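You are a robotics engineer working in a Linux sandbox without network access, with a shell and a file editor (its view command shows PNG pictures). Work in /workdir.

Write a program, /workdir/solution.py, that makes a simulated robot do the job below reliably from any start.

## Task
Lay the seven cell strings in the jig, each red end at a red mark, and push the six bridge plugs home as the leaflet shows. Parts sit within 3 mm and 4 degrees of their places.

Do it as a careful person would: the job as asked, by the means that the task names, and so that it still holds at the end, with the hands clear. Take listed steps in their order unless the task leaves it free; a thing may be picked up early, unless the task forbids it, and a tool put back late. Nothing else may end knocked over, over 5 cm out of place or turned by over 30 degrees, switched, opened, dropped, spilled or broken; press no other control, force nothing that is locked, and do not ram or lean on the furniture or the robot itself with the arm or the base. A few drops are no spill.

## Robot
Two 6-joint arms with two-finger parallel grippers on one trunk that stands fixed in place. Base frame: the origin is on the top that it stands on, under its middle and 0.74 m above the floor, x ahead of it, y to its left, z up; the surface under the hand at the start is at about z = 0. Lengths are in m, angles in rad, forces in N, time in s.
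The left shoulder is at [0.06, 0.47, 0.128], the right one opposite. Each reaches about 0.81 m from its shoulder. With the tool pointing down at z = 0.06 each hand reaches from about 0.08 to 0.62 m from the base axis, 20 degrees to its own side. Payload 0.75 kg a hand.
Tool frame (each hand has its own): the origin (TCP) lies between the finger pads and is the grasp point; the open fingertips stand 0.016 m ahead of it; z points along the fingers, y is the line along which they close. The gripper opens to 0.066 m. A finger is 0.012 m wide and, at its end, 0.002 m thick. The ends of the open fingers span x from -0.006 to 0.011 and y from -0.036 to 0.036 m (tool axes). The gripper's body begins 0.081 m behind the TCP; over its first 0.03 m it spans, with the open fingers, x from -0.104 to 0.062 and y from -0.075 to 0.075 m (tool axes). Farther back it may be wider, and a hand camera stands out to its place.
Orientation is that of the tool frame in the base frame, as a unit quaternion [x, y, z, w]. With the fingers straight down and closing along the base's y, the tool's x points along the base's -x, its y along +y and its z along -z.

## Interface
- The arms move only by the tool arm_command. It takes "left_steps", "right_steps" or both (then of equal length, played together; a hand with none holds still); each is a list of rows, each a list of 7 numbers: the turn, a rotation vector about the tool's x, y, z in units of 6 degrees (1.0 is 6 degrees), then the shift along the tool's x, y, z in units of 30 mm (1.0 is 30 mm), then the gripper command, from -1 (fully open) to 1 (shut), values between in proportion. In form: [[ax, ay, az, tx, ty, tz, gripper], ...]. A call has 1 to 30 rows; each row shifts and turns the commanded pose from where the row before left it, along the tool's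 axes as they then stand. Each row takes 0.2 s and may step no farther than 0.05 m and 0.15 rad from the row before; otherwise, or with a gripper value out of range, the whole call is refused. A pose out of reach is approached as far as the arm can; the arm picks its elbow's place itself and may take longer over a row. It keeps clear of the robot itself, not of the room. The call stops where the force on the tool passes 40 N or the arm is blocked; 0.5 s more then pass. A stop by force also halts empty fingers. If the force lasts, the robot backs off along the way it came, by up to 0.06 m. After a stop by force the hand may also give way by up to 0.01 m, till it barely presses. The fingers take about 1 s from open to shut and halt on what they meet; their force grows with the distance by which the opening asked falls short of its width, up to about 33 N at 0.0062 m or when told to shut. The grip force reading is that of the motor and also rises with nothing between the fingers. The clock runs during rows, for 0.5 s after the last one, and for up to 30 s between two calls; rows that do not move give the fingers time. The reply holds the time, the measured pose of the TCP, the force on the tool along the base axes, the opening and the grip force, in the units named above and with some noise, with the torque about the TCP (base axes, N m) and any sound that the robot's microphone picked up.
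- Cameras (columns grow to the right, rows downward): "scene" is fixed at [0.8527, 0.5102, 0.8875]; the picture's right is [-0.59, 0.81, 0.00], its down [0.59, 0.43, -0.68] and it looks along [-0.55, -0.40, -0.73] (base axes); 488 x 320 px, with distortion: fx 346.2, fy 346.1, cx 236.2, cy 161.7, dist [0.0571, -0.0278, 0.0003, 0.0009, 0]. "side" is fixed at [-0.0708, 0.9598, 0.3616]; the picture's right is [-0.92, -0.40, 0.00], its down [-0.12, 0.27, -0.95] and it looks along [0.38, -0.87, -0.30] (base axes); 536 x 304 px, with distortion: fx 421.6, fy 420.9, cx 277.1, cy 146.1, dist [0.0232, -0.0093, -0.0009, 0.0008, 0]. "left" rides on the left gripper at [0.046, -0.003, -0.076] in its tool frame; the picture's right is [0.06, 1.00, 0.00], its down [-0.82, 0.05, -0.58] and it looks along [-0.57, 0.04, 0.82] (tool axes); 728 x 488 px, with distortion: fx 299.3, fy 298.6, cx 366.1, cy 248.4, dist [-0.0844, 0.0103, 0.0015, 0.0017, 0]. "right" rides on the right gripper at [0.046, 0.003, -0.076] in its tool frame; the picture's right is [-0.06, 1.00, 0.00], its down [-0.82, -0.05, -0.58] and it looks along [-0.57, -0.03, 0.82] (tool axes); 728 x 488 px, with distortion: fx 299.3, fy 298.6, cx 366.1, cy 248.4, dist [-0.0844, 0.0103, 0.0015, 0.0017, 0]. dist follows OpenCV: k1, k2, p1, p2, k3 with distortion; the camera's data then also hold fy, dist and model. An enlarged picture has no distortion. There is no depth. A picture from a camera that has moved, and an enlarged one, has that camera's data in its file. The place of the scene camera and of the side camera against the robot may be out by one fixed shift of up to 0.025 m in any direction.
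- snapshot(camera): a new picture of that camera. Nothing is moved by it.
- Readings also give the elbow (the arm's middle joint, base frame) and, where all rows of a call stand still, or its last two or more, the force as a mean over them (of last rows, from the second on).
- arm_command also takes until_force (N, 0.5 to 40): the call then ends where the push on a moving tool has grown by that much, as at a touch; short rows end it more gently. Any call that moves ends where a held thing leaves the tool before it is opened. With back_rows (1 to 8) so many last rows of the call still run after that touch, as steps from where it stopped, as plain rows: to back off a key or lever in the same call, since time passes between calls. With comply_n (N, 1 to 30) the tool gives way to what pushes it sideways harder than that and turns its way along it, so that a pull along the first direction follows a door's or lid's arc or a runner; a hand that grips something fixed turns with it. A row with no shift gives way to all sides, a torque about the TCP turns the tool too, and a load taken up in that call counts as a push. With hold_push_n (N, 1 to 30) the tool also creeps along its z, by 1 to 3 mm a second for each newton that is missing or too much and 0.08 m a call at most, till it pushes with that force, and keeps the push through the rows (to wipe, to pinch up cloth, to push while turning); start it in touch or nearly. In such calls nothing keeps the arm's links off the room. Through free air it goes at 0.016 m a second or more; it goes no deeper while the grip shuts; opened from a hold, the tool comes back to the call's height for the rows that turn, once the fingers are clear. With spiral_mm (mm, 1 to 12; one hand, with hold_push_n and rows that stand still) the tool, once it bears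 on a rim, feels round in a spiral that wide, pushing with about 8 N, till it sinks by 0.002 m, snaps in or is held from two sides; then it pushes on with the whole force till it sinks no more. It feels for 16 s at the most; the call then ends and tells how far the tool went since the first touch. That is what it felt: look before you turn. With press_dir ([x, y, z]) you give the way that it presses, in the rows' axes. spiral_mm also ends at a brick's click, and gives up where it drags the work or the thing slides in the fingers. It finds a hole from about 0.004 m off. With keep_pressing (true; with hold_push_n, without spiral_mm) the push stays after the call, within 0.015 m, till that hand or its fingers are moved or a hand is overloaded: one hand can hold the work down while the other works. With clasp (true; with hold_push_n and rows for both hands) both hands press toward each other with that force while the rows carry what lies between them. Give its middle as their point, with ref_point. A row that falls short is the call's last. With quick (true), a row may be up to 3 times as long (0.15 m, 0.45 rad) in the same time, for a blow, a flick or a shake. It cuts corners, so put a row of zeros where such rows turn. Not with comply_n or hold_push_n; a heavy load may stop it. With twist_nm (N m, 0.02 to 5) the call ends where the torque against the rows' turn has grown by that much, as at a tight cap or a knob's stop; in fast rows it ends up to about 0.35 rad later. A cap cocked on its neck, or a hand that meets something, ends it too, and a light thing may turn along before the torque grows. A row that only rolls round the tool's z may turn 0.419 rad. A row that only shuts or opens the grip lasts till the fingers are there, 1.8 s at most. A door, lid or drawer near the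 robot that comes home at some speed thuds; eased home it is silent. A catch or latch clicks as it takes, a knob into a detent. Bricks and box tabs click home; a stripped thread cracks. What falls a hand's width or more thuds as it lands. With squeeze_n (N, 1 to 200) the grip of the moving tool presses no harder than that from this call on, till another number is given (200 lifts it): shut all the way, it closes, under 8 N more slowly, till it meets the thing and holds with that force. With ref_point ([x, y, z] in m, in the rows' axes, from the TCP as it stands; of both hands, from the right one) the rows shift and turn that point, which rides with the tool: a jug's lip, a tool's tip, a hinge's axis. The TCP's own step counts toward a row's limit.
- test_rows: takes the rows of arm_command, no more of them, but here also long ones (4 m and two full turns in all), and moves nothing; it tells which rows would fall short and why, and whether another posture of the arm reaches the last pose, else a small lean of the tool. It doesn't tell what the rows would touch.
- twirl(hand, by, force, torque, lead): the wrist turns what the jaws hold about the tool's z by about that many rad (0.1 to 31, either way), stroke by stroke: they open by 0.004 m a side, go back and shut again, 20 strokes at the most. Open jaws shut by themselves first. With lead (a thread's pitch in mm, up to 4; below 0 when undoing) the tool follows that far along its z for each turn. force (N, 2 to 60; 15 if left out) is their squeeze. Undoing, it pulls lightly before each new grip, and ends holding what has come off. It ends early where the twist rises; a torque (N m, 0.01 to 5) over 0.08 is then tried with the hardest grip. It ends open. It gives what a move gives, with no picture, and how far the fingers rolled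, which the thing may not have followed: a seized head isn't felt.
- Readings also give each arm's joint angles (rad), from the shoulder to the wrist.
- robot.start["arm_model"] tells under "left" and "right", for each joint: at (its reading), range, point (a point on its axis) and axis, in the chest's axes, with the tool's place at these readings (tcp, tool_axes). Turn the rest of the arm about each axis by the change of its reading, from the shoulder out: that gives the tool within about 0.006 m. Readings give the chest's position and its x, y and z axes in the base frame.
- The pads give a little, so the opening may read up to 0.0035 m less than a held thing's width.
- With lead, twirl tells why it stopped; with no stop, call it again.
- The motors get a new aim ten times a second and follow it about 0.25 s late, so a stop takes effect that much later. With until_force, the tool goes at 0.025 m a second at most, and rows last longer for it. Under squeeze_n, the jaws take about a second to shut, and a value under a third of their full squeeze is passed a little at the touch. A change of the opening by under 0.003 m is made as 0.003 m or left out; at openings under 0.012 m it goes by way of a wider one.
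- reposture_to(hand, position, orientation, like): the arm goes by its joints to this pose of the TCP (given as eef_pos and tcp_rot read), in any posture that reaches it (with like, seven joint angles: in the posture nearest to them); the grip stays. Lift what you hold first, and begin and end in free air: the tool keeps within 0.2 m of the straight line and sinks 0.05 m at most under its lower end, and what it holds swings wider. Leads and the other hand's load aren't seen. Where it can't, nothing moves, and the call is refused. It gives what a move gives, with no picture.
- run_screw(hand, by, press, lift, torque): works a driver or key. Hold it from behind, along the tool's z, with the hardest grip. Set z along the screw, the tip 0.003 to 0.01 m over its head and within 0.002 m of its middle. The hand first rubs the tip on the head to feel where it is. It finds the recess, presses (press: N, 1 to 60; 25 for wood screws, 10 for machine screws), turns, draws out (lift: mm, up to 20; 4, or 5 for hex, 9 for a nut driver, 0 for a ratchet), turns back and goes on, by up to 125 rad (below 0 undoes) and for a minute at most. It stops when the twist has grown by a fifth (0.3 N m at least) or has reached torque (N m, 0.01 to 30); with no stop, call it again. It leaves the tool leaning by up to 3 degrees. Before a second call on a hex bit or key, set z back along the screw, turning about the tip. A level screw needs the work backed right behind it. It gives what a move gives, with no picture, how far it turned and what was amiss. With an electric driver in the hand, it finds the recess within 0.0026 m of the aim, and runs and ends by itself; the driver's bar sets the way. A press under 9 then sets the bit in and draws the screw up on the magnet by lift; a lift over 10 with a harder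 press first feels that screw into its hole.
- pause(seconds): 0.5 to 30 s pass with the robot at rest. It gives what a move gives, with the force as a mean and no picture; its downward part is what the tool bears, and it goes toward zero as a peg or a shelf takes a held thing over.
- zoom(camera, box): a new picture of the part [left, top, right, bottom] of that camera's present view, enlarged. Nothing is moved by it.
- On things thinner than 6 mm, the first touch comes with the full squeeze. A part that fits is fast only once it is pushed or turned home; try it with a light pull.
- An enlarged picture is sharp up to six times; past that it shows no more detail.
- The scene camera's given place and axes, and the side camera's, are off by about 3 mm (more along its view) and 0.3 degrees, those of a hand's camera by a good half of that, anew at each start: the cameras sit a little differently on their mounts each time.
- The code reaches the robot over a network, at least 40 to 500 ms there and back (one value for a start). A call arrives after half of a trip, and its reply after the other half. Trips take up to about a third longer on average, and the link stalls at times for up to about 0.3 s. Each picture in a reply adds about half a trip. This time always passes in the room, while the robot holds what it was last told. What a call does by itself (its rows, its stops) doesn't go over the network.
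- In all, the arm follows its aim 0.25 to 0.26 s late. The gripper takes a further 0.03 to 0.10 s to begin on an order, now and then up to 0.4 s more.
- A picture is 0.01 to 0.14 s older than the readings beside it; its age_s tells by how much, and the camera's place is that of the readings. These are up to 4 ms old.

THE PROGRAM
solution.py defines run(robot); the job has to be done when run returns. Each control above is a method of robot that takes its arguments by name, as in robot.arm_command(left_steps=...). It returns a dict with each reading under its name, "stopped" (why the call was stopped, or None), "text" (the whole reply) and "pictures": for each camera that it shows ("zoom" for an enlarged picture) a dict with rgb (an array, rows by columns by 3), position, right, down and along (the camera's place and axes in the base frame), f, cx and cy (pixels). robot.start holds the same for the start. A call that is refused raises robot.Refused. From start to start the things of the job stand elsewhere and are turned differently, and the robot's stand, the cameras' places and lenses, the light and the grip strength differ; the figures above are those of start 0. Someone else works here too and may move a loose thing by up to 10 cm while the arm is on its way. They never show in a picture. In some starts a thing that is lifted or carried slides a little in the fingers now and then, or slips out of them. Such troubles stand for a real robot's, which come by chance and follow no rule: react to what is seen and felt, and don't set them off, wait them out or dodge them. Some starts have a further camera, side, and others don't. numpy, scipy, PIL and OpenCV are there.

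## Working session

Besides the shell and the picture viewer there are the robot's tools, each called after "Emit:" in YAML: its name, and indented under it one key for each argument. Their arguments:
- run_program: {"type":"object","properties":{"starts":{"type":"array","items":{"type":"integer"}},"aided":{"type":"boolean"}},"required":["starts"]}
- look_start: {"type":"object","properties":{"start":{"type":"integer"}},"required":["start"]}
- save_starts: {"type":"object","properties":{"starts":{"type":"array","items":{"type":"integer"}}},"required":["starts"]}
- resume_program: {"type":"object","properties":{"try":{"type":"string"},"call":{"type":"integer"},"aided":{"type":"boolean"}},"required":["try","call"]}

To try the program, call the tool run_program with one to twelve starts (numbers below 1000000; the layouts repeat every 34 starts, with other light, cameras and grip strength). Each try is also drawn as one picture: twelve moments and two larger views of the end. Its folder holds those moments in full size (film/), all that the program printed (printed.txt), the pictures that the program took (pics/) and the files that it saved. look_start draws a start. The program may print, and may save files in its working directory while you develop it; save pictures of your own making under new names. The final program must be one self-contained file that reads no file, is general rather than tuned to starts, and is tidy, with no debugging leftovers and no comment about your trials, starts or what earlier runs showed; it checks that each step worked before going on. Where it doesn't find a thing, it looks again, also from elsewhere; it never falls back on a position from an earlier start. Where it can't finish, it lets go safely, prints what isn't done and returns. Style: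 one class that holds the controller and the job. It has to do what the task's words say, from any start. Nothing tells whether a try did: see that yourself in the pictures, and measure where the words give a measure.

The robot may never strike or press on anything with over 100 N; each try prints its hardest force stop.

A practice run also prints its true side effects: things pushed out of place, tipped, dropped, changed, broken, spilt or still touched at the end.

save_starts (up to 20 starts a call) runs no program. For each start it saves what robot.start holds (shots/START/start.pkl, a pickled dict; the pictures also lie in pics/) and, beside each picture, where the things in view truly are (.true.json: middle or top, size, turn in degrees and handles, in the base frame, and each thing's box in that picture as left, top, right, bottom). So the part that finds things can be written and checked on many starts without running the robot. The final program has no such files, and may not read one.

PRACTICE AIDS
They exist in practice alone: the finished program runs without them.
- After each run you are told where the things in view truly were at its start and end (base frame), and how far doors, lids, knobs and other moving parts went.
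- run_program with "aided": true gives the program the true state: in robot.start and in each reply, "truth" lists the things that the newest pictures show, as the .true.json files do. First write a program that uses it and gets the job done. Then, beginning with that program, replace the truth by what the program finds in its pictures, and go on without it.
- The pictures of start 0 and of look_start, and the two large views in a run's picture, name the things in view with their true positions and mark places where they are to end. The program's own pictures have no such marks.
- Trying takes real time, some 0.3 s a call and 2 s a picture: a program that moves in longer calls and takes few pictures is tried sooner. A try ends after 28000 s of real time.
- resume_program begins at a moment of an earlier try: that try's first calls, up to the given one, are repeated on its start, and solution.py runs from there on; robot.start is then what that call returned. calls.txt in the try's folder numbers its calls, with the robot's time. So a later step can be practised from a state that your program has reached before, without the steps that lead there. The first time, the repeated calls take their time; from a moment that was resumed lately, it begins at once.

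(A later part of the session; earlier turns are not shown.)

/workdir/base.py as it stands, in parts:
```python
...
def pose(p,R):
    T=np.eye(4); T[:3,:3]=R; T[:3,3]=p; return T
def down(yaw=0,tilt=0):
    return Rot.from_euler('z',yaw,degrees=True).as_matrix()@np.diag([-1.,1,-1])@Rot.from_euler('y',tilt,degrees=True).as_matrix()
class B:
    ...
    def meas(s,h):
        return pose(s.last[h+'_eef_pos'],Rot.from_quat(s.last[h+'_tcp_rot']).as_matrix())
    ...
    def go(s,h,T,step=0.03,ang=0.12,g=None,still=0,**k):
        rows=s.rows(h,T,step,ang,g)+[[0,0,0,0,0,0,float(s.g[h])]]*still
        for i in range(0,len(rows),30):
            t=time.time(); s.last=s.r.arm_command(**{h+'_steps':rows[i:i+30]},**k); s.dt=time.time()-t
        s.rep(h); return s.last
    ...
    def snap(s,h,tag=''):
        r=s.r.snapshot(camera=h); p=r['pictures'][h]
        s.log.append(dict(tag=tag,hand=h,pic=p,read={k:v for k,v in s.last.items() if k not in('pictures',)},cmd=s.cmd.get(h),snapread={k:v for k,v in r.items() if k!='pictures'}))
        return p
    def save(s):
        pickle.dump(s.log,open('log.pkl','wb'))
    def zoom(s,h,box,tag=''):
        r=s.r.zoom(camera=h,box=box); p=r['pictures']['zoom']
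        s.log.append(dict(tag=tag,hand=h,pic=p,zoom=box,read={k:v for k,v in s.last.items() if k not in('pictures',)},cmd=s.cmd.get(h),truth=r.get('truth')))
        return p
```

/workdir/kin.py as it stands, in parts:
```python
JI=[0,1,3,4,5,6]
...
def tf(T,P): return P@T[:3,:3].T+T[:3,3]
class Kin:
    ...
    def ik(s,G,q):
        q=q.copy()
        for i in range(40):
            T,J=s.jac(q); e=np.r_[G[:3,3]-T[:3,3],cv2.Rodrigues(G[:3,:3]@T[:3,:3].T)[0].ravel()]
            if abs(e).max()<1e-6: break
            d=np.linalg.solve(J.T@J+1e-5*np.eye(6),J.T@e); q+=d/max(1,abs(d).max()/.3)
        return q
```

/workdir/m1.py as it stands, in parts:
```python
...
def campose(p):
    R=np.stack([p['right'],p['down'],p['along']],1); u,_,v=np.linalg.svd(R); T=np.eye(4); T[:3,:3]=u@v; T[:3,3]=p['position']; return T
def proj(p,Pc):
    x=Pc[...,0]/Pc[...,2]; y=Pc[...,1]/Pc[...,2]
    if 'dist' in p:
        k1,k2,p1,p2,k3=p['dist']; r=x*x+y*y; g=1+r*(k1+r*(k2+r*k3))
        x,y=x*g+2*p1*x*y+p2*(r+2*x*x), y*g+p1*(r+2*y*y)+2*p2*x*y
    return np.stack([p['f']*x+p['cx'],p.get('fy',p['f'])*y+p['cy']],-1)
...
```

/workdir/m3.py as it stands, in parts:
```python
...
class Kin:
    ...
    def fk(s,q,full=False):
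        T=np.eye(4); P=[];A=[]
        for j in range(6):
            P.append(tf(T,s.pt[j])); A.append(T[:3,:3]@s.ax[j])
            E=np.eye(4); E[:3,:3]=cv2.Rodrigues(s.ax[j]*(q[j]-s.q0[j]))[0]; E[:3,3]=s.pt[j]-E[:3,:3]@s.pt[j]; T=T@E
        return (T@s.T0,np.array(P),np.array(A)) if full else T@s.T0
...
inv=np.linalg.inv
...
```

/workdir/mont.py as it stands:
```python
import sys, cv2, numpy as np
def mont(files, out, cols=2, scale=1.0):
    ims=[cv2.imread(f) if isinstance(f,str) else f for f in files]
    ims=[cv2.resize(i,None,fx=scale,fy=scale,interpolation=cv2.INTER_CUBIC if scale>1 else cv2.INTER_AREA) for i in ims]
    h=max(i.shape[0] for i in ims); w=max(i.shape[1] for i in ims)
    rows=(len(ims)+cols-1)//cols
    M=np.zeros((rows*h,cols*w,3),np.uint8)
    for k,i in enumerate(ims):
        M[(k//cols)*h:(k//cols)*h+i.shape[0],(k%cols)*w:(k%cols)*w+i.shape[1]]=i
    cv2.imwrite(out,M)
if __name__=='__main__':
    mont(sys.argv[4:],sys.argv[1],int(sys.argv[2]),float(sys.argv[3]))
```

Emit:
run_program:
  starts: [0]

```text
start 0: the program ran to its end; ended at 197 s after 194 calls; force stops 0; side effects: none; picture: runs/006_start0/film.png
truly, at the start (base frame, m): short cell string middle [0.404, 0.492, 0.011], turned 143.0 degrees; short cell string middle [0.35, 0.364, 0.011], turned 88.0 degrees; short cell string middle [0.358, 0.286, 0.011], turned 94.0 degrees; short cell string middle [0.285, 0.222, 0.011], turned -88.0 degrees; short cell string middle [0.207, -0.203, 0.011], turned 74.0 degrees; short cell string middle [0.293, -0.29, 0.011], turned -89.0 degrees; short cell string middle [0.235, -0.409, 0.011], turned 70.0 degrees; bridge plug middle [0.359, -0.219, 0.006], turned -102.0 degrees; bridge plug middle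 [0.543, -0.194, 0.006], turned 47.0 degrees; bridge plug middle [0.425, -0.326, 0.027], turned -91.0 degrees; bridge plug middle [0.615, -0.195, 0.006], turned -132.0 degrees; bridge plug middle [0.384, -0.364, 0.006], turned 81.0 degrees; bridge plug middle [0.554, -0.34, 0.006], turned 109.0 degrees; leaflet middle [0.571, 0.127, 0.133], turned -91.0 degrees; bridge plug holder middle [0.447, -0.326, 0.011], turned -91.0 degrees
truly, at the end (base frame, m): short cell string middle [0.404, 0.492, 0.011], turned 143.0 degrees; short cell string middle [0.35, 0.364, 0.011], turned 88.0 degrees; short cell string middle [0.358, 0.286, 0.011], turned 94.0 degrees; short cell string middle [0.285, 0.222, 0.011], turned -88.0 degrees; short cell string middle [0.207, -0.203, 0.011], turned 74.0 degrees; short cell string middle [0.293, -0.29, 0.011], turned -89.0 degrees; short cell string middle [0.235, -0.409, 0.011], turned 70.0 degrees; bridge plug middle [0.359, -0.219, 0.006], turned -102.0 degrees; bridge plug middle [0.543, -0.194, 0.006], turned 47.0 degrees; bridge plug middle [0.425, -0.326, 0.027], turned -91.0 degrees; bridge plug middle [0.615, -0.195, 0.006], turned -132.0 degrees; bridge plug middle [0.384, -0.364, 0.006], turned 81.0 degrees; bridge plug middle [0.554, -0.34, 0.006], turned 109.0 degrees; leaflet middle [0.571, 0.127, 0.133], turned -91.0 degrees; bridge plug holder middle [0.447, -0.326, 0.011], turned -91.0 degrees
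 t 2.4 cmd [0.25 0.33 0.25] err mm [ 1.9 -1.3 -0.8] deg [-0.57 -0.11  0.  ] F [3.9, -4.2, 4.0] w 0.066 
{'stopped': None, 'text': 'every row is in reach', 'every row is in reach': '', 'pictures': {}}
-1 0.066 0.0
-0.5 0.05 0.0
0 0.033 0.0
0.3 0.023 0.1
0.6 0.0129 0.0
1 0.0 25.7
```

```bash
cd /workdir; python3 -c "import matplotlib; print(matplotlib.__version__)"; python3 - <<'E'
import pickle,sys,numpy as np
sys.path.insert(0,'/workdir')
from mont import mont
from m3 import *
np.set_printoptions(precision=1,suppress=True,linewidth=200)
D=pickle.load(open('/workdir/runs/006_start0/D.pkl','rb'))
K=Kin(S,'right')
for a in (0,40,80):
  print(np.round(D[a]['q'],2).tolist())
  for i in range(a+1,a+14):
    d=D[i]; T,P,A=K.fk(d['q'],True); J=np.c_[np.cross(A,T[:3,3]-P),A].T
    print(i,'dq',1e3*(d['q']-D[i-1].get('q2',D[i-1]['q'])),'e',1e3*(d['qc']-d['q']),'tau',np.round(-10*J.T@d['F'],0), 1e3*(d['q2']-d['q']) if 'q2' in d else '')
L=pickle.load(open('/workdir/runs/006_start0/log.pkl','rb'))
mont([L[i]['pic']['rgb'][...,::-1].copy() for i in (21,23,0+10,26)],'/workdir/v/a.png',2,1)
E
```

```text
[1.03, 0.28, 1.55, -0.0, 1.29, 1.04]
1 dq [ 13.   4.   0. -32. -14.   0.] e [ 6.7  7.3 -5.2 -0.4  0.1 -1.4] tau [  7.  -4. -24.   2. -17.  -0.] 
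2 dq [-26.   2. -19.  -9.  -2. -11.] e [-1.8 -1.5 -4.1  1.1 -2.9 -3. ] tau [ -3.  -9. -24.  -4. -14.  -1.] 
3 dq [ 5.  5. -2. 51. -3.  9.] e [ 5.3  4.5  5.   8.5 -6.5  0.5] tau [  3.  -3. -20.   3. -14.   1.] 
4 dq [ 12.   0.  -3. -24.   3.   0.] e [ 6.5 -0.2  2.5 -1.1 -7.3  4. ] tau [  1. -11. -34.  -0. -19.   0.] [ 0.  0. -2. -2.  2.  0.]
5 dq [-4.  2. -2. 19. 19. 11.] e [-4.5 -8.7 12.5  5.7 -6.8 -0.8] tau [-4. -2.  6. -1.  6.  1.] 
6 dq [ -5.   0.  12.  42. -24.  36.] e [ -4.3 -11.6  19.2   6.5 -14.1   1.7] tau [-3.  3. 27. -0. 17.  1.] 
7 dq [ 11.  -2.  14. -23.  45.  34.] e [ 5.8 -0.5  8.1  0.9  3.7  4.2] tau [ 6.  1. 19.  2. 15.  1.] 
8 dq [ 19.   0.   6. -40.  -3.  -6.] e [ 5.  11.4  5.3 -3.   0.4 -7.1] tau [ 3. 15. 12. -0.  1. -2.] [ 0.  2.  1. -2.  0.  0.]
9 dq [-18.   1.   0.  23. -37. -43.] e [ -3.2   4.5   7.4   6.7  -1.7 -14. ] tau [-4. 10. 16. -2.  6. -1.] 
10 dq [ -1.   0.  18. -12.  19. -18.] e [ -7.7 -16.6  12.3   1.4   1.2 -13.8] tau [ 1.  4. 35. -1. 24. -2.] 
11 dq [  8.   0.   2. -60.   4.   0.] e [ 5.3  0.6  6.3 -0.2  2.   3.8] tau [ 2. 11. 20.  1.  9.  1.] 
12 dq [ 4.  0.  7. -7. -7. 16.] e [  6.9 -12.3  15.9  -3.6  -9.5   5.9] tau [ 2.  4. 27.  2. 17.  1.] [0. 0. 1. 0. 0. 0.]
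13 dq [  0.   2.   2.   7. -12. -33.] e [ -1.2   9.4  -3.3   3.7  -0.  -11.1] tau [ 0.  7. -6. -1. -9. -2.] 
[1.12, 0.51, 1.52, -1.02, 1.0, 1.67]
41 dq [ -2.  24.   0. -34. -12.   3.] e [-4.4  8.8 -3.1  1.  -5.1 -4.1] tau [ 5. 12.  2.  2. -6.  0.] 
42 dq [  0.   0.   5.  38. -33.   0.] e [  6.5 -13.5   3.6   6.8  -7.3  -0.2] tau [-15. -11.  21.   6.  19.   2.] 
43 dq [ -5.   2.   2. -10. -40.   0.] e [ -4.8  10.3 -15.5   3.8  -0.3 -13.1] tau [  7.   6. -16.  -5. -15.  -1.] 
44 dq [ -2.   4. -12.  -2. -21. -22.] e [ -2.6   2.9 -12.3   6.1  -9.6 -13.3] tau [ 12.  -3. -30.  -8. -19.  -1.] [ 0.  0. -5.  5.  0. -7.]
45 dq [ 28.   0.  -4. -28. -11.   1.] e [  2.6   4.1 -11.3  -5.3  -3.6   3.6] tau [ 11.  -6. -25.  -7. -15.  -1.] 
46 dq [ -3.   0. -17.  45.  39.  -1.] e [ -7.1 -16.6  -7.2  11.9  -2.8   0.5] tau [  3. -22. -22.  -5.  -4.   2.] 
47 dq [-13.   0. -39.   7. -14. -20.] e [ -4.8 -26.4  -2.3   3.  -10.5  -0.8] tau [ -3. -23. -12.  -5.   1.   0.] 
48 dq [-13.  -2.  -1. -40.  28.  32.] e [ -3.2 -15.2   6.4  -4.7  -0.3   7.1] tau [  3. -13. -12.  -4.  -2.   0.] [ 0.  0.  0. -1.  5.  0.]
49 dq [ -7.   0.   8.  19. -28.  22.] e [ -6.9 -11.7  17.2   0.8 -11.3  11.5] tau [-11.   3.  14.   5.   9.   2.] 
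50 dq [  8.   0.  25. -93.  14.   2.] e [  4.6  -8.7  17.  -14.3  -0.1  -0.5] tau [-8. -1. 17.  2. 13. -2.] 
51 dq [  0.  -2.  19.  42.   0. -12.] e [  0.1 -20.1   4.9   4.4  -0.7  -7.6] tau [-13. -16.  14.   2.  18.  -0.] 
52 dq [11. -9. 12. 28. -7. -3.] e [  3.  -24.9  12.6   5.7 -10.3 -10.9] tau [-17.  -8.  27.   5.  22.  -1.] [ 0. -3.  4.  2. -3. -2.]
53 dq [-11.   0.   3.   3. -21.   5.] e [-3.5 -8.7  6.5 -3.7 -5.2  0.1] tau [-3. -7. -0. -1.  3. -1.] 
[0.46, -0.21, 2.18, 0.01, 1.16, -2.2]
81 dq [ -6.   0.  15.   0. -21.  14.] e [ 1.9 -5.3  6.4 -9.   0.4  9.7] tau [-1.  3. 29. -0. 15.  1.] 
82 dq [  0. -12.   9. -48.   7.  21.] e [  6.3  -4.9   8.9 -18.3   1.6  15.4] tau [-1.  4. 30.  0. 18.  1.] 
83 dq [ -8.  -2.  14.  22. -42.  -8.] e [-1.7  2.7  4.2 -4.5  4.1 -2.3] tau [-2.  6. 20. -1.  8. -1.] 
84 dq [  8.   0.   2.  23.  44. -20.] e [ 11.6   5.2 -13.1  -6.4   8.8   2.8] tau [  2.  -7. -12.   1.  -1.  -1.] [ 0.  0. -2.  0.  2.  0.]
85 dq [  0.   0. -16.   0.  42. -19.] e [  6.    4.9 -12.8 -10.9  11.4   5.1] tau [ -1.  -7. -26.  -3. -11.  -1.] 
86 dq [ 21.  16. -29.  -4.   3.  -2.] e [  8.3   9.5 -13.2  -9.9   7.6   3.3] tau [  0.  -8. -30.  -0. -13.  -0.] 
87 dq [ -5.   0.   1. -12.  47.  27.] e [ -4.7  -3.5   7.5 -10.8   4.7   5.5] tau [-2.  3. 30. -1. 18.  1.] 
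88 dq [ -5.   1.  11.  18. -33.  54.] e [ -2.9   8.    7.7 -10.1  -0.6  14.8] tau [-2.  5. 15.  1.  5.  2.] [-2.  0.  2.  0. -3.  3.]
89 dq [  7.   0.  -9.   5. -48. -52.] e [  1.2  -4.4 -13.9  -3.7   3.1  -4.2] tau [  2. -13. -12.   1.  -1.  -1.] 
90 dq [  0.  -1.  10.   5.  25. -28.] e [-6.4 -5.   4.7 -4.7  8.1 -2.2] tau [-4.  4. 29. -4. 18. -1.] 
91 dq [-4. -2. 11.  0. 16.  0.] e [-3.9 -5.9  4.2 -7.2 10.1  3.8] tau [-2.  2. 21. -2. 13. -0.] 
92 dq [ -1.   0. -12.   2. -18. -30.] e [  0.7  -4.1 -11.3  -9.    5.2  -4.6] tau [  2.  -9. -21.   1.  -9.  -1.] [ 0.  0. -2.  0.  0.  0.]
93 dq [  5.  -5.  -7. -12.  -2.  65.] e [  5.1  -7.3 -12.5 -13.4   7.2   9.7] tau [  3. -12. -16.   3.  -4.   1.] Traceback (most recent call last):
  File "<string>", line 1, in <module>
    import matplotlib; print(matplotlib.__version__)
    ^^^^^^^^^^^^^^^^^
ModuleNotFoundError: No module named 'matplotlib'
```

View /workdir/v/a.png

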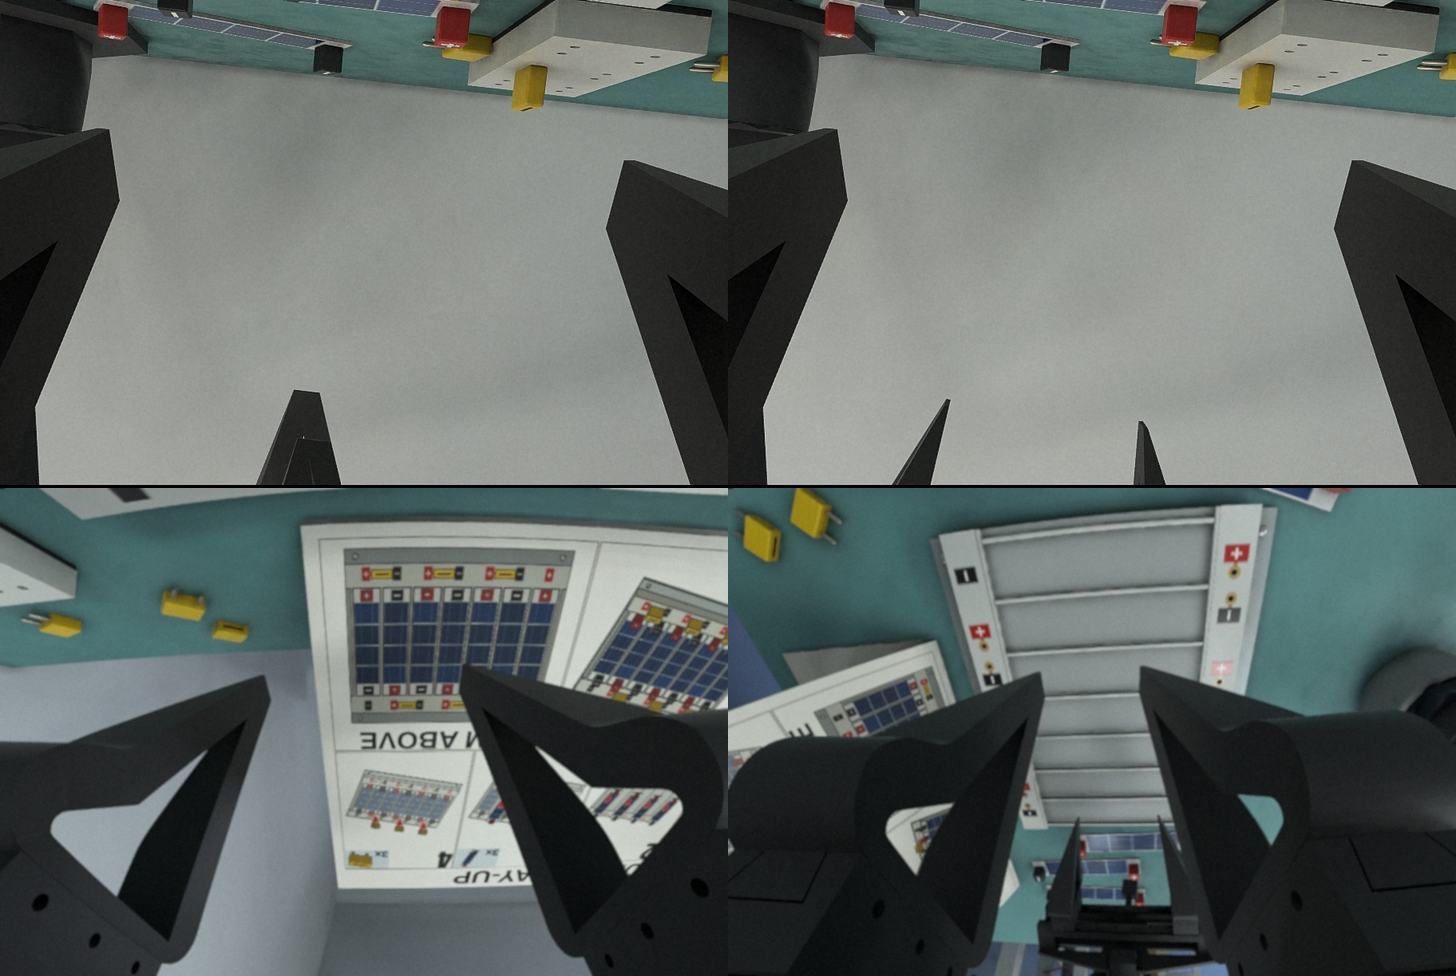

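```bash
cd /workdir; cat base.py kin.py > solution.py; cat >> solution.py <<'E'
def run(robot):
    b=B(robot); h='right'; K=Kin(robot.start,h); rng=np.random.default_rng(0)
    b.go('left',pose([0.25,0.33,0.25],down(0)))
    b.rep=lambda *a:None
    np.set_printoptions(precision=0,suppress=True,linewidth=200)
    Q=lambda:np.array(b.last[h+'_joint angles'])[JI]
    T=pose([0.28,-0.1,0.12],down(0))
    b.go(h,T,still=2); qc=K.ik(T,Q()); q0=qc.copy()
    def rep(tag):
        r=b.last; print(tag,'%.1f'%r['time'],'qc',1e3*(qc-q0),'q',1e3*(Q()-q0),'e mm',np.round(1e3*(b.meas(h)-b.cmd[h])[:3,3],1).tolist(),r[h+'_force'],r[h+'_ft_torque'])
    rep('')
    for s in (1,3,10):
        b.last=robot.pause(seconds=s); rep('pause')
    for j,st in ((1,.006),(2,.008),(4,.01)):
        for sg in [1]*6+[-1]*9+[1]*3:
            qc[j]+=sg*st; b.go(h,K.fk(qc),still=2); rep(j)
        b.last=robot.pause(seconds=5); rep('pause')
    b.go(h,pose([0.3,-0.1,0.15],down(0)))
    b.go('left',pose([0.3,0.1,0.16],down(-90,-55)),still=2); b.snap('left'); b.zoom('left',[200,200,530,440])
    b.go(h,pose([0.3,-0.1,0.15],down(90))); b.snap('left'); b.zoom('left',[200,200,530,440])
    b.save()
E
```

```text
(no output)
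```

Emit:
run_program:
  starts: [0]

```text
start 0: the program ran to its end; ended at 110 s after 69 calls; force stops 0; side effects: none; picture: runs/007_start0/film.png
truly, at the start (base frame, m): short cell string middle [0.404, 0.492, 0.011], turned 143.0 degrees; short cell string middle [0.35, 0.364, 0.011], turned 88.0 degrees; short cell string middle [0.358, 0.286, 0.011], turned 94.0 degrees; short cell string middle [0.285, 0.222, 0.011], turned -88.0 degrees; short cell string middle [0.207, -0.203, 0.011], turned 74.0 degrees; short cell string middle [0.293, -0.29, 0.011], turned -89.0 degrees; short cell string middle [0.235, -0.409, 0.011], turned 70.0 degrees; bridge plug middle [0.359, -0.219, 0.006], turned -102.0 degrees; bridge plug middle [0.543, -0.194, 0.006], turned 47.0 degrees; bridge plug middle [0.425, -0.326, 0.027], turned -91.0 degrees; bridge plug middle [0.615, -0.195, 0.006], turned -132.0 degrees; bridge plug middle [0.384, -0.364, 0.006], turned 81.0 degrees; bridge plug middle [0.554, -0.34, 0.006], turned 109.0 degrees; leaflet middle [0.571, 0.127, 0.133], turned -91.0 degrees; bridge plug holder middle [0.447, -0.326, 0.011], turned -91.0 degrees
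truly, at the end (base frame, m): short cell string middle [0.404, 0.492, 0.011], turned 143.0 degrees; short cell string middle [0.35, 0.364, 0.011], turned 88.0 degrees; short cell string middle [0.358, 0.286, 0.011], turned 94.0 degrees; short cell string middle [0.285, 0.222, 0.011], turned -88.0 degrees; short cell string middle [0.207, -0.203, 0.011], turned 74.0 degrees; short cell string middle [0.293, -0.29, 0.011], turned -89.0 degrees; short cell string middle [0.235, -0.409, 0.011], turned 70.0 degrees; bridge plug middle [0.359, -0.219, 0.006], turned -102.0 degrees; bridge plug middle [0.543, -0.194, 0.006], turned 47.0 degrees; bridge plug middle [0.425, -0.326, 0.027], turned -91.0 degrees; bridge plug middle [0.615, -0.195, 0.006], turned -132.0 degrees; bridge plug middle [0.384, -0.364, 0.006], turned 81.0 degrees; bridge plug middle [0.554, -0.34, 0.006], turned 109.0 degrees; leaflet middle [0.571, 0.127, 0.133], turned -91.0 degrees; bridge plug holder middle [0.447, -0.326, 0.011], turned -91.0 degrees
4.5 qc [0. 0. 0. 0. 0. 0.] q [  1.  -1. -12.  -4.   4.   4.] e mm [1.6, 2.0, 3.0] [1.5, 0.5, 1.5] [0.04, -0.06, 0.02]
4 75.7 qc [ 0.  0.  0.  0. 10.  0.] q [  1.  -1. -10.  -4.   7.   4.] e mm [2.4, 2.6, 2.8] [2.9, 3.7, 2.4] [0.14, 0.0, 0.07]
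4 76.8 qc [ 0.  0.  0.  0. 20.  0.] q [  1.   1. -10.  -4.  21.   4.] e mm [2.0, 2.1, 2.7] [0.7, 0.4, 1.1] [0.08, -0.09, 0.05]
4 78.0 qc [ 0.  0.  0.  0. 30.  0.] q [  1.   1. -10.  -4.  35.   4.] e mm [1.6, 1.6, 1.9] [0.3, -0.1, 2.3] [-0.13, -0.03, 0.07]
4 79.2 qc [ 0.  0.  0.  0. 40.  0.] q [  1.   1. -10.  -4.  40.   4.] e mm [1.8, 2.3, 2.0] [0.9, 0.9, 0.7] [0.14, -0.02, 0.01]
4 80.4 qc [ 0.  0.  0.  0. 50.  0.] q [  1.   1. -10.  -4.  47.   4.] e mm [2.1, 2.8, 1.6] [0.8, 0.4, 1.6] [0.14, 0.01, 0.04]
4 81.6 qc [ 0.  0.  0.  0. 60.  0.] q [ 1.  1. -9. -4. 61.  4.] e mm [1.8, 2.1, 1.6] [-0.4, 0.1, 0.4] [0.09, -0.09, 0.02]
4 82.8 qc [ 0.  0.  0.  0. 50.  0.] q [ 1.  1. -9. -4. 59.  4.] e mm [1.0, 0.6, 1.5] [1.9, 2.3, 2.7] [-0.19, 0.01, 0.0]
4 84.0 qc [ 0.  0.  0.  0. 40.  0.] q [ 1.  1. -7. -4. 42.  4.] e mm [1.4, 1.3, 0.7] [1.7, 4.8, 2.2] [-0.06, 0.09, -0.02]
4 85.1 qc [ 0.  0.  0.  0. 30.  0.] q [ 1.  1. -5. -4. 33.  4.] e mm [1.0, 0.6, 0.5] [0.2, 2.1, 1.1] [-0.04, 0.11, 0.02]
4 86.3 qc [ 0.  0.  0.  0. 20.  0.] q [ 1.  1. -5. -4. 21.  4.] e mm [1.0, 1.0, 0.2] [1.0, 1.6, 1.6] [-0.09, 0.09, 0.04]
4 87.5 qc [ 0.  0.  0.  0. 10.  0.] q [ 1.  1. -5. -4. 16.  4.] e mm [0.5, 0.0, 0.3] [0.1, 0.8, 1.1] [0.0, 0.08, -0.04]
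4 88.7 qc [0. 0. 0. 0. 0. 0.] q [ 1.  1. -5. -4. -0.  4.] e mm [1.0, 1.0, 0.2] [-0.9, -0.9, 0.1] [0.08, -0.09, 0.0]
4 89.9 qc [  0.   0.   0.   0. -10.   0.] q [ 1.  1. -5. -4. -3.  4.] e mm [0.2, -0.1, 0.3] [-0.9, -1.9, -0.4] [-0.08, 0.13, 0.03]
4 91.1 qc [  0.   0.   0.   0. -20.   0.] q [  1.   1.  -5.  -3. -19.   4.] e mm [0.8, 1.3, 0.2] [-0.4, 0.6, 1.1] [-0.15, 0.01, -0.03]
4 92.2 qc [  0.   0.   0.   0. -30.   0.] q [  1.   1.  -5.  -3. -21.   4.] e mm [-0.2, -0.2, 0.1] [-0.8, -2.1, -0.1] [-0.12, 0.15, 0.02]
4 93.4 qc [  0.   0.   0.   0. -20.   0.] q [  1.   1.  -5.  -3. -21.   4.] e mm [1.0, 1.6, 0.2] [0.0, 0.1, 0.7] [0.09, -0.14, 0.03]
4 94.6 qc [  0.   0.   0.   0. -10.   0.] q [  1.   1.  -5.  -4. -10.   4.] e mm [1.0, 1.1, -0.1] [1.8, 1.3, -0.3] [0.13, 0.0, -0.03]
4 95.8 qc [0. 0. 0. 0. 0. 0.] q [ 1.  1. -3. -4. -0.  4.] e mm [1.2, 0.9, 0.0] [3.3, 6.2, 1.8] [-0.15, 0.0, -0.04]
pause 101.4 qc [0. 0. 0. 0. 0. 0.] q [ 1.  1. -2. -4. -2.  4.] e mm [1.0, 0.5, -0.5] [1.3, 2.1, 0.8] [-0.09, 0.01, 0.0]
```

```bash
cd /workdir; cat runs/007_start0/printed.txt | sed 's/\. / /g; s/  */ /g; s/\.\]/]/g'; python3 mont.py v/a.png 2 1 runs/007_start0/pics/*zoom.png
```

```text
 t 2.4 cmd [0.25 0.33 0.25] err mm [ 1.3 -1.4 -0.8] deg [-0.57 -0.23 0.23] F [3.9, -3.9, 4.1] w 0.066 
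 4.6 qc [0 0 0 0 0 0] q [ -4 -2 -10 -3 -0 -2] e mm [4.0, 1.0, 3.9] [1.3, 0.7, 4.1] [-0.01, 0.1, 0.1]
pause 6.2 qc [0 0 0 0 0 0] q [ -4 -2 -10 -3 -0 -2] e mm [3.8, 0.9, 3.6] [1.2, 0.6, 3.4] [-0.02, 0.07, 0.14]
pause 9.8 qc [0 0 0 0 0 0] q [-4 -2 -9 -4 -0 0] e mm [3.6, 0.8, 2.6] [0.4, 0.1, 2.7] [0.0, 0.09, 0.08]
pause 20.3 qc [0 0 0 0 0 0] q [-3 -1 -5 -4 -0 0] e mm [2.9, 0.2, 0.9] [-0.6, -0.5, 1.6] [0.01, 0.08, 0.09]
1 21.5 qc [0 6 0 0 0 0] q [-3 1 -5 -4 -3 0] e mm [3.1, 0.7, 3.3] [-1.0, -0.8, 3.3] [-0.11, 0.11, 0.06]
1 22.7 qc [ 0 12 0 0 0 0] q [-3 10 -5 -4 2 0] e mm [2.7, -0.1, 2.0] [-1.9, -3.6, 1.2] [0.01, -0.1, -0.01]
1 23.9 qc [ 0 18 0 0 0 0] q [-3 12 -5 -4 2 0] e mm [2.7, 0.1, 3.9] [-0.7, -1.4, 2.3] [-0.12, 0.06, 0.06]
1 25.1 qc [ 0 24 0 0 0 0] q [-3 19 -5 -6 2 0] e mm [2.7, -0.0, 3.3] [-1.6, -4.8, 0.5] [0.01, 0.09, 0.12]
1 26.3 qc [ 0 30 0 0 0 0] q [-3 22 -5 -3 2 0] e mm [2.1, 0.2, 4.4] [-2.7, -4.0, 1.3] [-0.04, -0.04, 0.0]
1 27.5 qc [ 0 36 0 0 0 0] q [-3 29 -5 -3 4 0] e mm [2.4, -0.0, 4.4] [-1.8, -5.3, -0.4] [0.06, -0.02, 0.07]
1 28.6 qc [ 0 30 0 0 0 0] q [-3 29 -5 -3 9 0] e mm [1.6, -0.7, 1.6] [-2.1, -5.1, -1.2] [0.17, 0.03, 0.07]
1 29.8 qc [ 0 24 0 0 0 0] q [-3 29 -5 -3 7 0] e mm [1.7, -0.6, -0.9] [0.1, 0.9, -0.4] [-0.02, 0.04, 0.05]
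1 31.1 qc [ 0 18 0 0 0 0] q [-3 29 -5 -6 4 0] e mm [2.5, -0.3, -3.3] [4.3, 5.4, 1.0] [-0.06, 0.16, 0.09]
1 32.2 qc [ 0 12 0 0 0 0] q [-3 29 -5 -6 -0 2] e mm [2.6, 0.2, -5.8] [5.4, 9.1, -0.6] [-0.16, 0.03, 0.07]
1 33.4 qc [0 6 0 0 0 0] q [-3 26 -5 -4 7 2] e mm [1.7, -0.9, -7.3] [2.1, 3.4, -2.9] [0.02, -0.09, 0.06]
1 34.6 qc [0 0 0 0 0 0] q [-3 20 -5 -4 5 2] e mm [1.9, -0.7, -7.3] [4.3, 5.8, -2.0] [-0.1, 0.05, 0.09]
1 35.8 qc [ 0 -6 0 0 0 0] q [-3 10 -5 -4 4 2] e mm [2.2, -0.3, -5.5] [5.4, 7.9, 0.1] [-0.01, 0.05, 0.08]
1 37.0 qc [ 0 -12 0 0 0 0] q [-3 5 -5 -4 4 2] e mm [2.0, -0.1, -5.8] [6.0, 9.0, -0.9] [-0.02, -0.08, 0.08]
1 38.2 qc [ 0 -18 0 0 0 0] q [-3 1 -5 -3 2 2] e mm [1.7, 0.0, -7.1] [3.7, 5.9, -2.0] [0.01, -0.09, 0.07]
1 39.4 qc [ 0 -12 0 0 0 0] q [-3 -1 -3 -3 -2 2] e mm [1.8, 0.1, -4.4] [6.5, 10.0, 0.1] [-0.12, 0.0, 0.0]
1 40.5 qc [ 0 -6 0 0 0 0] q [-3 -2 -2 -3 -3 2] e mm [1.8, 0.3, -2.0] [5.6, 7.3, 0.6] [-0.07, 0.13, 0.02]
1 41.7 qc [0 0 0 0 0 0] q [-3 -2 -2 -3 -2 2] e mm [1.5, -0.1, 0.5] [1.9, 3.4, 1.6] [-0.15, -0.03, 0.03]
pause 47.3 qc [0 0 0 0 0 0] q [-3 -2 0 -3 -2 2] e mm [1.3, -0.4, 0.2] [2.3, 3.0, 1.6] [-0.09, 0.03, 0.0]
2 48.5 qc [0 0 8 0 0 0] q [-1 -2 0 -4 7 2] e mm [1.7, 0.1, 2.5] [-0.3, -0.6, -0.2] [0.16, 0.0, 0.01]
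2 49.7 qc [ 0 0 16 0 0 0] q [-1 -2 12 -4 -2 2] e mm [2.0, 0.8, 1.5] [3.9, 4.7, 2.8] [-0.11, 0.08, 0.08]
2 50.9 qc [ 0 0 24 0 0 0] q [-1 -2 14 -4 2 2] e mm [2.7, 1.7, 3.4] [3.2, 4.1, 2.3] [0.01, 0.12, 0.07]
2 52.0 qc [ 0 0 32 0 0 0] q [-1 -2 26 -6 -0 2] e mm [2.2, 1.0, 2.1] [4.5, 4.5, 3.1] [-0.08, 0.09, 0.1]
2 53.2 qc [ 0 0 40 0 0 0] q [-1 -2 33 -4 -0 4] e mm [2.3, 1.2, 2.3] [3.9, 5.0, 1.7] [0.12, -0.01, 0.08]
2 54.4 qc [ 0 0 48 0 0 0] q [-1 -2 35 -6 2 4] e mm [3.0, 2.5, 4.0] [2.3, 3.6, 2.0] [0.11, 0.02, 0.08]
2 55.6 qc [ 0 0 40 0 0 0] q [-1 -2 35 -4 -0 4] e mm [1.7, 0.4, 1.5] [2.3, 4.1, 0.6] [-0.15, 0.03, 0.06]
2 56.8 qc [ 0 0 32 0 0 0] q [ 1 -2 35 -4 2 4] e mm [0.1, -1.5, -0.5] [-2.0, -5.3, -0.4] [-0.09, 0.1, 0.09]
2 58.0 qc [ 0 0 24 0 0 0] q [ 1 -2 32 -4 -2 4] e mm [-0.2, -1.8, -1.7] [-2.7, -5.0, -2.4] [0.11, 0.0, 0.04]
2 59.2 qc [ 0 0 16 0 0 0] q [ 1 -2 25 -3 -2 4] e mm [-0.4, -1.7, -2.1] [-2.1, -3.3, -2.6] [0.06, 0.02, 0.02]
2 60.4 qc [0 0 8 0 0 0] q [ 1 -2 16 -6 -0 4] e mm [-0.1, -2.3, -1.8] [-3.0, -5.9, -1.2] [-0.08, 0.1, 0.1]
2 61.5 qc [0 0 0 0 0 0] q [ 1 -2 12 -6 -2 4] e mm [-0.7, -2.6, -3.0] [-4.4, -7.0, -2.3] [-0.13, 0.03, -0.05]
2 62.7 qc [ 0 0 -8 0 0 0] q [ 1 -2 2 -4 -0 4] e mm [-0.8, -2.3, -2.5] [-3.3, -4.2, -1.8] [-0.16, 0.01, -0.02]
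2 63.9 qc [ 0 0 -16 0 0 0] q [ 1 -2 -7 -3 -0 4] e mm [-1.0, -2.4, -2.4] [-5.5, -6.2, -2.5] [-0.14, 0.01, -0.05]
2 65.3 qc [ 0 0 -24 0 0 0] q [ 1 -1 -24 -3 5 4] e mm [-0.2, -1.1, -0.2] [-2.5, -5.1, -0.3] [-0.05, 0.16, 0.02]
2 66.5 qc [ 0 0 -16 0 0 0] q [ 1 -1 -23 -3 -0 4] e mm [1.5, 2.0, 1.9] [2.1, 2.2, 2.1] [-0.17, 0.01, 0.01]
2 67.7 qc [ 0 0 -8 0 0 0] q [ 1 -1 -19 -4 -2 4] e mm [2.3, 2.7, 2.7] [1.9, 3.4, 2.8] [0.06, 0.03, 0.03]
2 68.9 qc [0 0 0 0 0 0] q [ 1 -1 -14 -4 4 4] e mm [2.2, 2.8, 4.0] [1.4, 3.0, 3.1] [0.11, -0.06, 0.05]
pause 74.5 qc [0 0 0 0 0 0] q [ 1 -1 -12 -4 4 4] e mm [1.6, 2.0, 3.0] [1.5, 0.5, 1.5] [0.04, -0.06, 0.02]
4 75.7 qc [ 0 0 0 0 10 0] q [ 1 -1 -10 -4 7 4] e mm [2.4, 2.6, 2.8] [2.9, 3.7, 2.4] [0.14, 0.0, 0.07]
4 76.8 qc [ 0 0 0 0 20 0] q [ 1 1 -10 -4 21 4] e mm [2.0, 2.1, 2.7] [0.7, 0.4, 1.1] [0.08, -0.09, 0.05]
4 78.0 qc [ 0 0 0 0 30 0] q [ 1 1 -10 -4 35 4] e mm [1.6, 1.6, 1.9] [0.3, -0.1, 2.3] [-0.13, -0.03, 0.07]
4 79.2 qc [ 0 0 0 0 40 0] q [ 1 1 -10 -4 40 4] e mm [1.8, 2.3, 2.0] [0.9, 0.9, 0.7] [0.14, -0.02, 0.01]
4 80.4 qc [ 0 0 0 0 50 0] q [ 1 1 -10 -4 47 4] e mm [2.1, 2.8, 1.6] [0.8, 0.4, 1.6] [0.14, 0.01, 0.04]
4 81.6 qc [ 0 0 0 0 60 0] q [ 1 1 -9 -4 61 4] e mm [1.8, 2.1, 1.6] [-0.4, 0.1, 0.4] [0.09, -0.09, 0.02]
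4 82.8 qc [ 0 0 0 0 50 0] q [ 1 1 -9 -4 59 4] e mm [1.0, 0.6, 1.5] [1.9, 2.3, 2.7] [-0.19, 0.01, 0.0]
4 84.0 qc [ 0 0 0 0 40 0] q [ 1 1 -7 -4 42 4] e mm [1.4, 1.3, 0.7] [1.7, 4.8, 2.2] [-0.06, 0.09, -0.02]
4 85.1 qc [ 0 0 0 0 30 0] q [ 1 1 -5 -4 33 4] e mm [1.0, 0.6, 0.5] [0.2, 2.1, 1.1] [-0.04, 0.11, 0.02]
4 86.3 qc [ 0 0 0 0 20 0] q [ 1 1 -5 -4 21 4] e mm [1.0, 1.0, 0.2] [1.0, 1.6, 1.6] [-0.09, 0.09, 0.04]
4 87.5 qc [ 0 0 0 0 10 0] q [ 1 1 -5 -4 16 4] e mm [0.5, 0.0, 0.3] [0.1, 0.8, 1.1] [0.0, 0.08, -0.04]
4 88.7 qc [0 0 0 0 0 0] q [ 1 1 -5 -4 -0 4] e mm [1.0, 1.0, 0.2] [-0.9, -0.9, 0.1] [0.08, -0.09, 0.0]
4 89.9 qc [ 0 0 0 0 -10 0] q [ 1 1 -5 -4 -3 4] e mm [0.2, -0.1, 0.3] [-0.9, -1.9, -0.4] [-0.08, 0.13, 0.03]
4 91.1 qc [ 0 0 0 0 -20 0] q [ 1 1 -5 -3 -19 4] e mm [0.8, 1.3, 0.2] [-0.4, 0.6, 1.1] [-0.15, 0.01, -0.03]
4 92.2 qc [ 0 0 0 0 -30 0] q [ 1 1 -5 -3 -21 4] e mm [-0.2, -0.2, 0.1] [-0.8, -2.1, -0.1] [-0.12, 0.15, 0.02]
4 93.4 qc [ 0 0 0 0 -20 0] q [ 1 1 -5 -3 -21 4] e mm [1.0, 1.6, 0.2] [0.0, 0.1, 0.7] [0.09, -0.14, 0.03]
4 94.6 qc [ 0 0 0 0 -10 0] q [ 1 1 -5 -4 -10 4] e mm [1.0, 1.1, -0.1] [1.8, 1.3, -0.3] [0.13, 0.0, -0.03]
4 95.8 qc [0 0 0 0 0 0] q [ 1 1 -3 -4 -0 4] e mm [1.2, 0.9, 0.0] [3.3, 6.2, 1.8] [-0.15, 0.0, -0.04]
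pause 101.4 qc [0 0 0 0 0 0] q [ 1 1 -2 -4 -2 4] e mm [1.0, 0.5, -0.5] [1.3, 2.1, 0.8] [-0.09, 0.01, 0.0]
```

View /workdir/v/a.png

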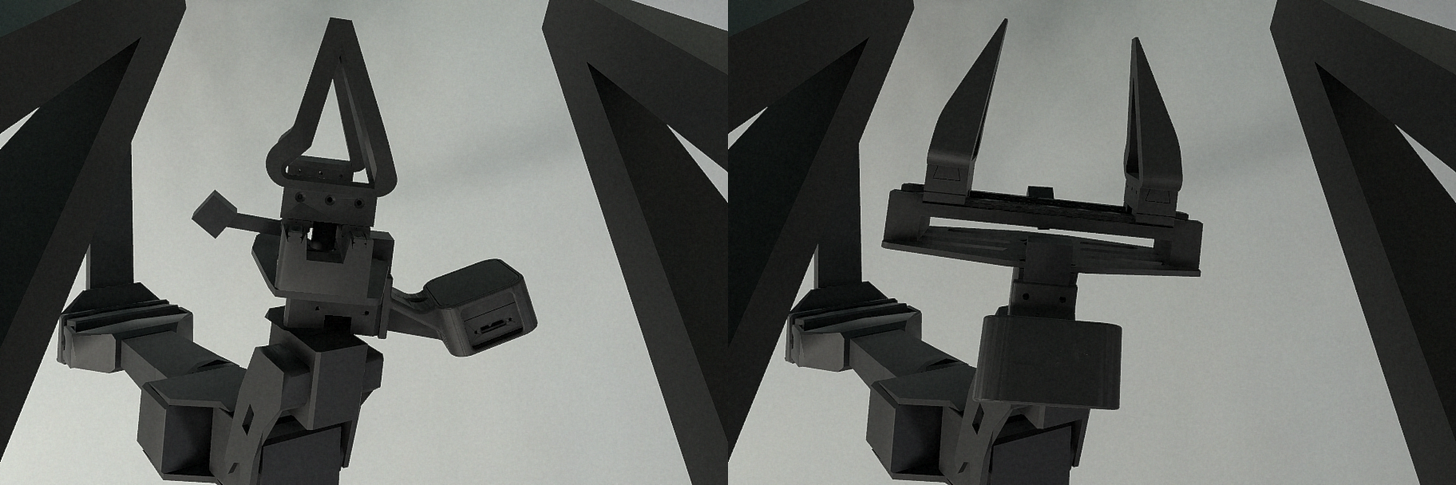

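```bash
cd /workdir; python3 - <<'E'
import sys; sys.path.insert(0,'/workdir')
from m3 import *
from mont import mont
# average finger picture on the plane of each inner face, in tool axes
ims=[]
for h in('left','right'):
  for sg in(1,-1):
    acc=[]
    for s in range(34):
        d=pickle.load(open(f'shots/{s}/start.pkl','rb')); p=d['pictures'][h]
        M=np.eye(4); M[:3,:3]=Rot.from_quat(d[h+'_tcp_rot']).as_matrix(); M[:3,3]=d[h+'_eef_pos']
        C=inv(M)@campose(p)
        if sg==1 and s<2: print(h,C[:3,3],C[:3,:3].T.ravel())
        x,z=np.meshgrid(np.arange(-.04,.04,.0002),np.arange(.025,-.055,-.0002))
        uv=proj(p,tf(inv(C),np.stack([x,x*0+sg*.033,z],-1))).astype(np.float32)
        acc.append(cv2.remap(p['rgb'],uv[...,0],uv[...,1],cv2.INTER_LINEAR))
    im=(255*(np.mean(acc,0)/255)**.5).astype(np.uint8)[...,::-1].copy()
    for k in range(0,400,50): im[:,k]=im[:,k]//2+(0,0,127); im[k+25]=im[k+25]//2+(0,0,127)
    im[:,200]=(0,255,0); im[125]=(0,255,0)
    ims.append(im)
L=pickle.load(open('runs/005_start0/log.pkl','rb'))
mont(ims,'v/a.png',4,1.1)
E
```

```text
left [ 0.0463 -0.002  -0.0759] [ 0.0592  0.9982  0.0015 -0.8155  0.0492 -0.5767 -0.5758  0.033   0.8169]
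left [ 0.047  -0.0028 -0.0761] [ 0.0592  0.9982 -0.0011 -0.8174  0.0478 -0.5741 -0.5731  0.0349  0.8188]
right [ 0.0469  0.0034 -0.0773] [-0.0612  0.9981  0.0008 -0.8155 -0.0496 -0.5767 -0.5756 -0.0359  0.817 ]
right [ 0.0471  0.0028 -0.0769] [-0.0613  0.9981 -0.0008 -0.8174 -0.0506 -0.5739 -0.5728 -0.0345  0.819 ]
```

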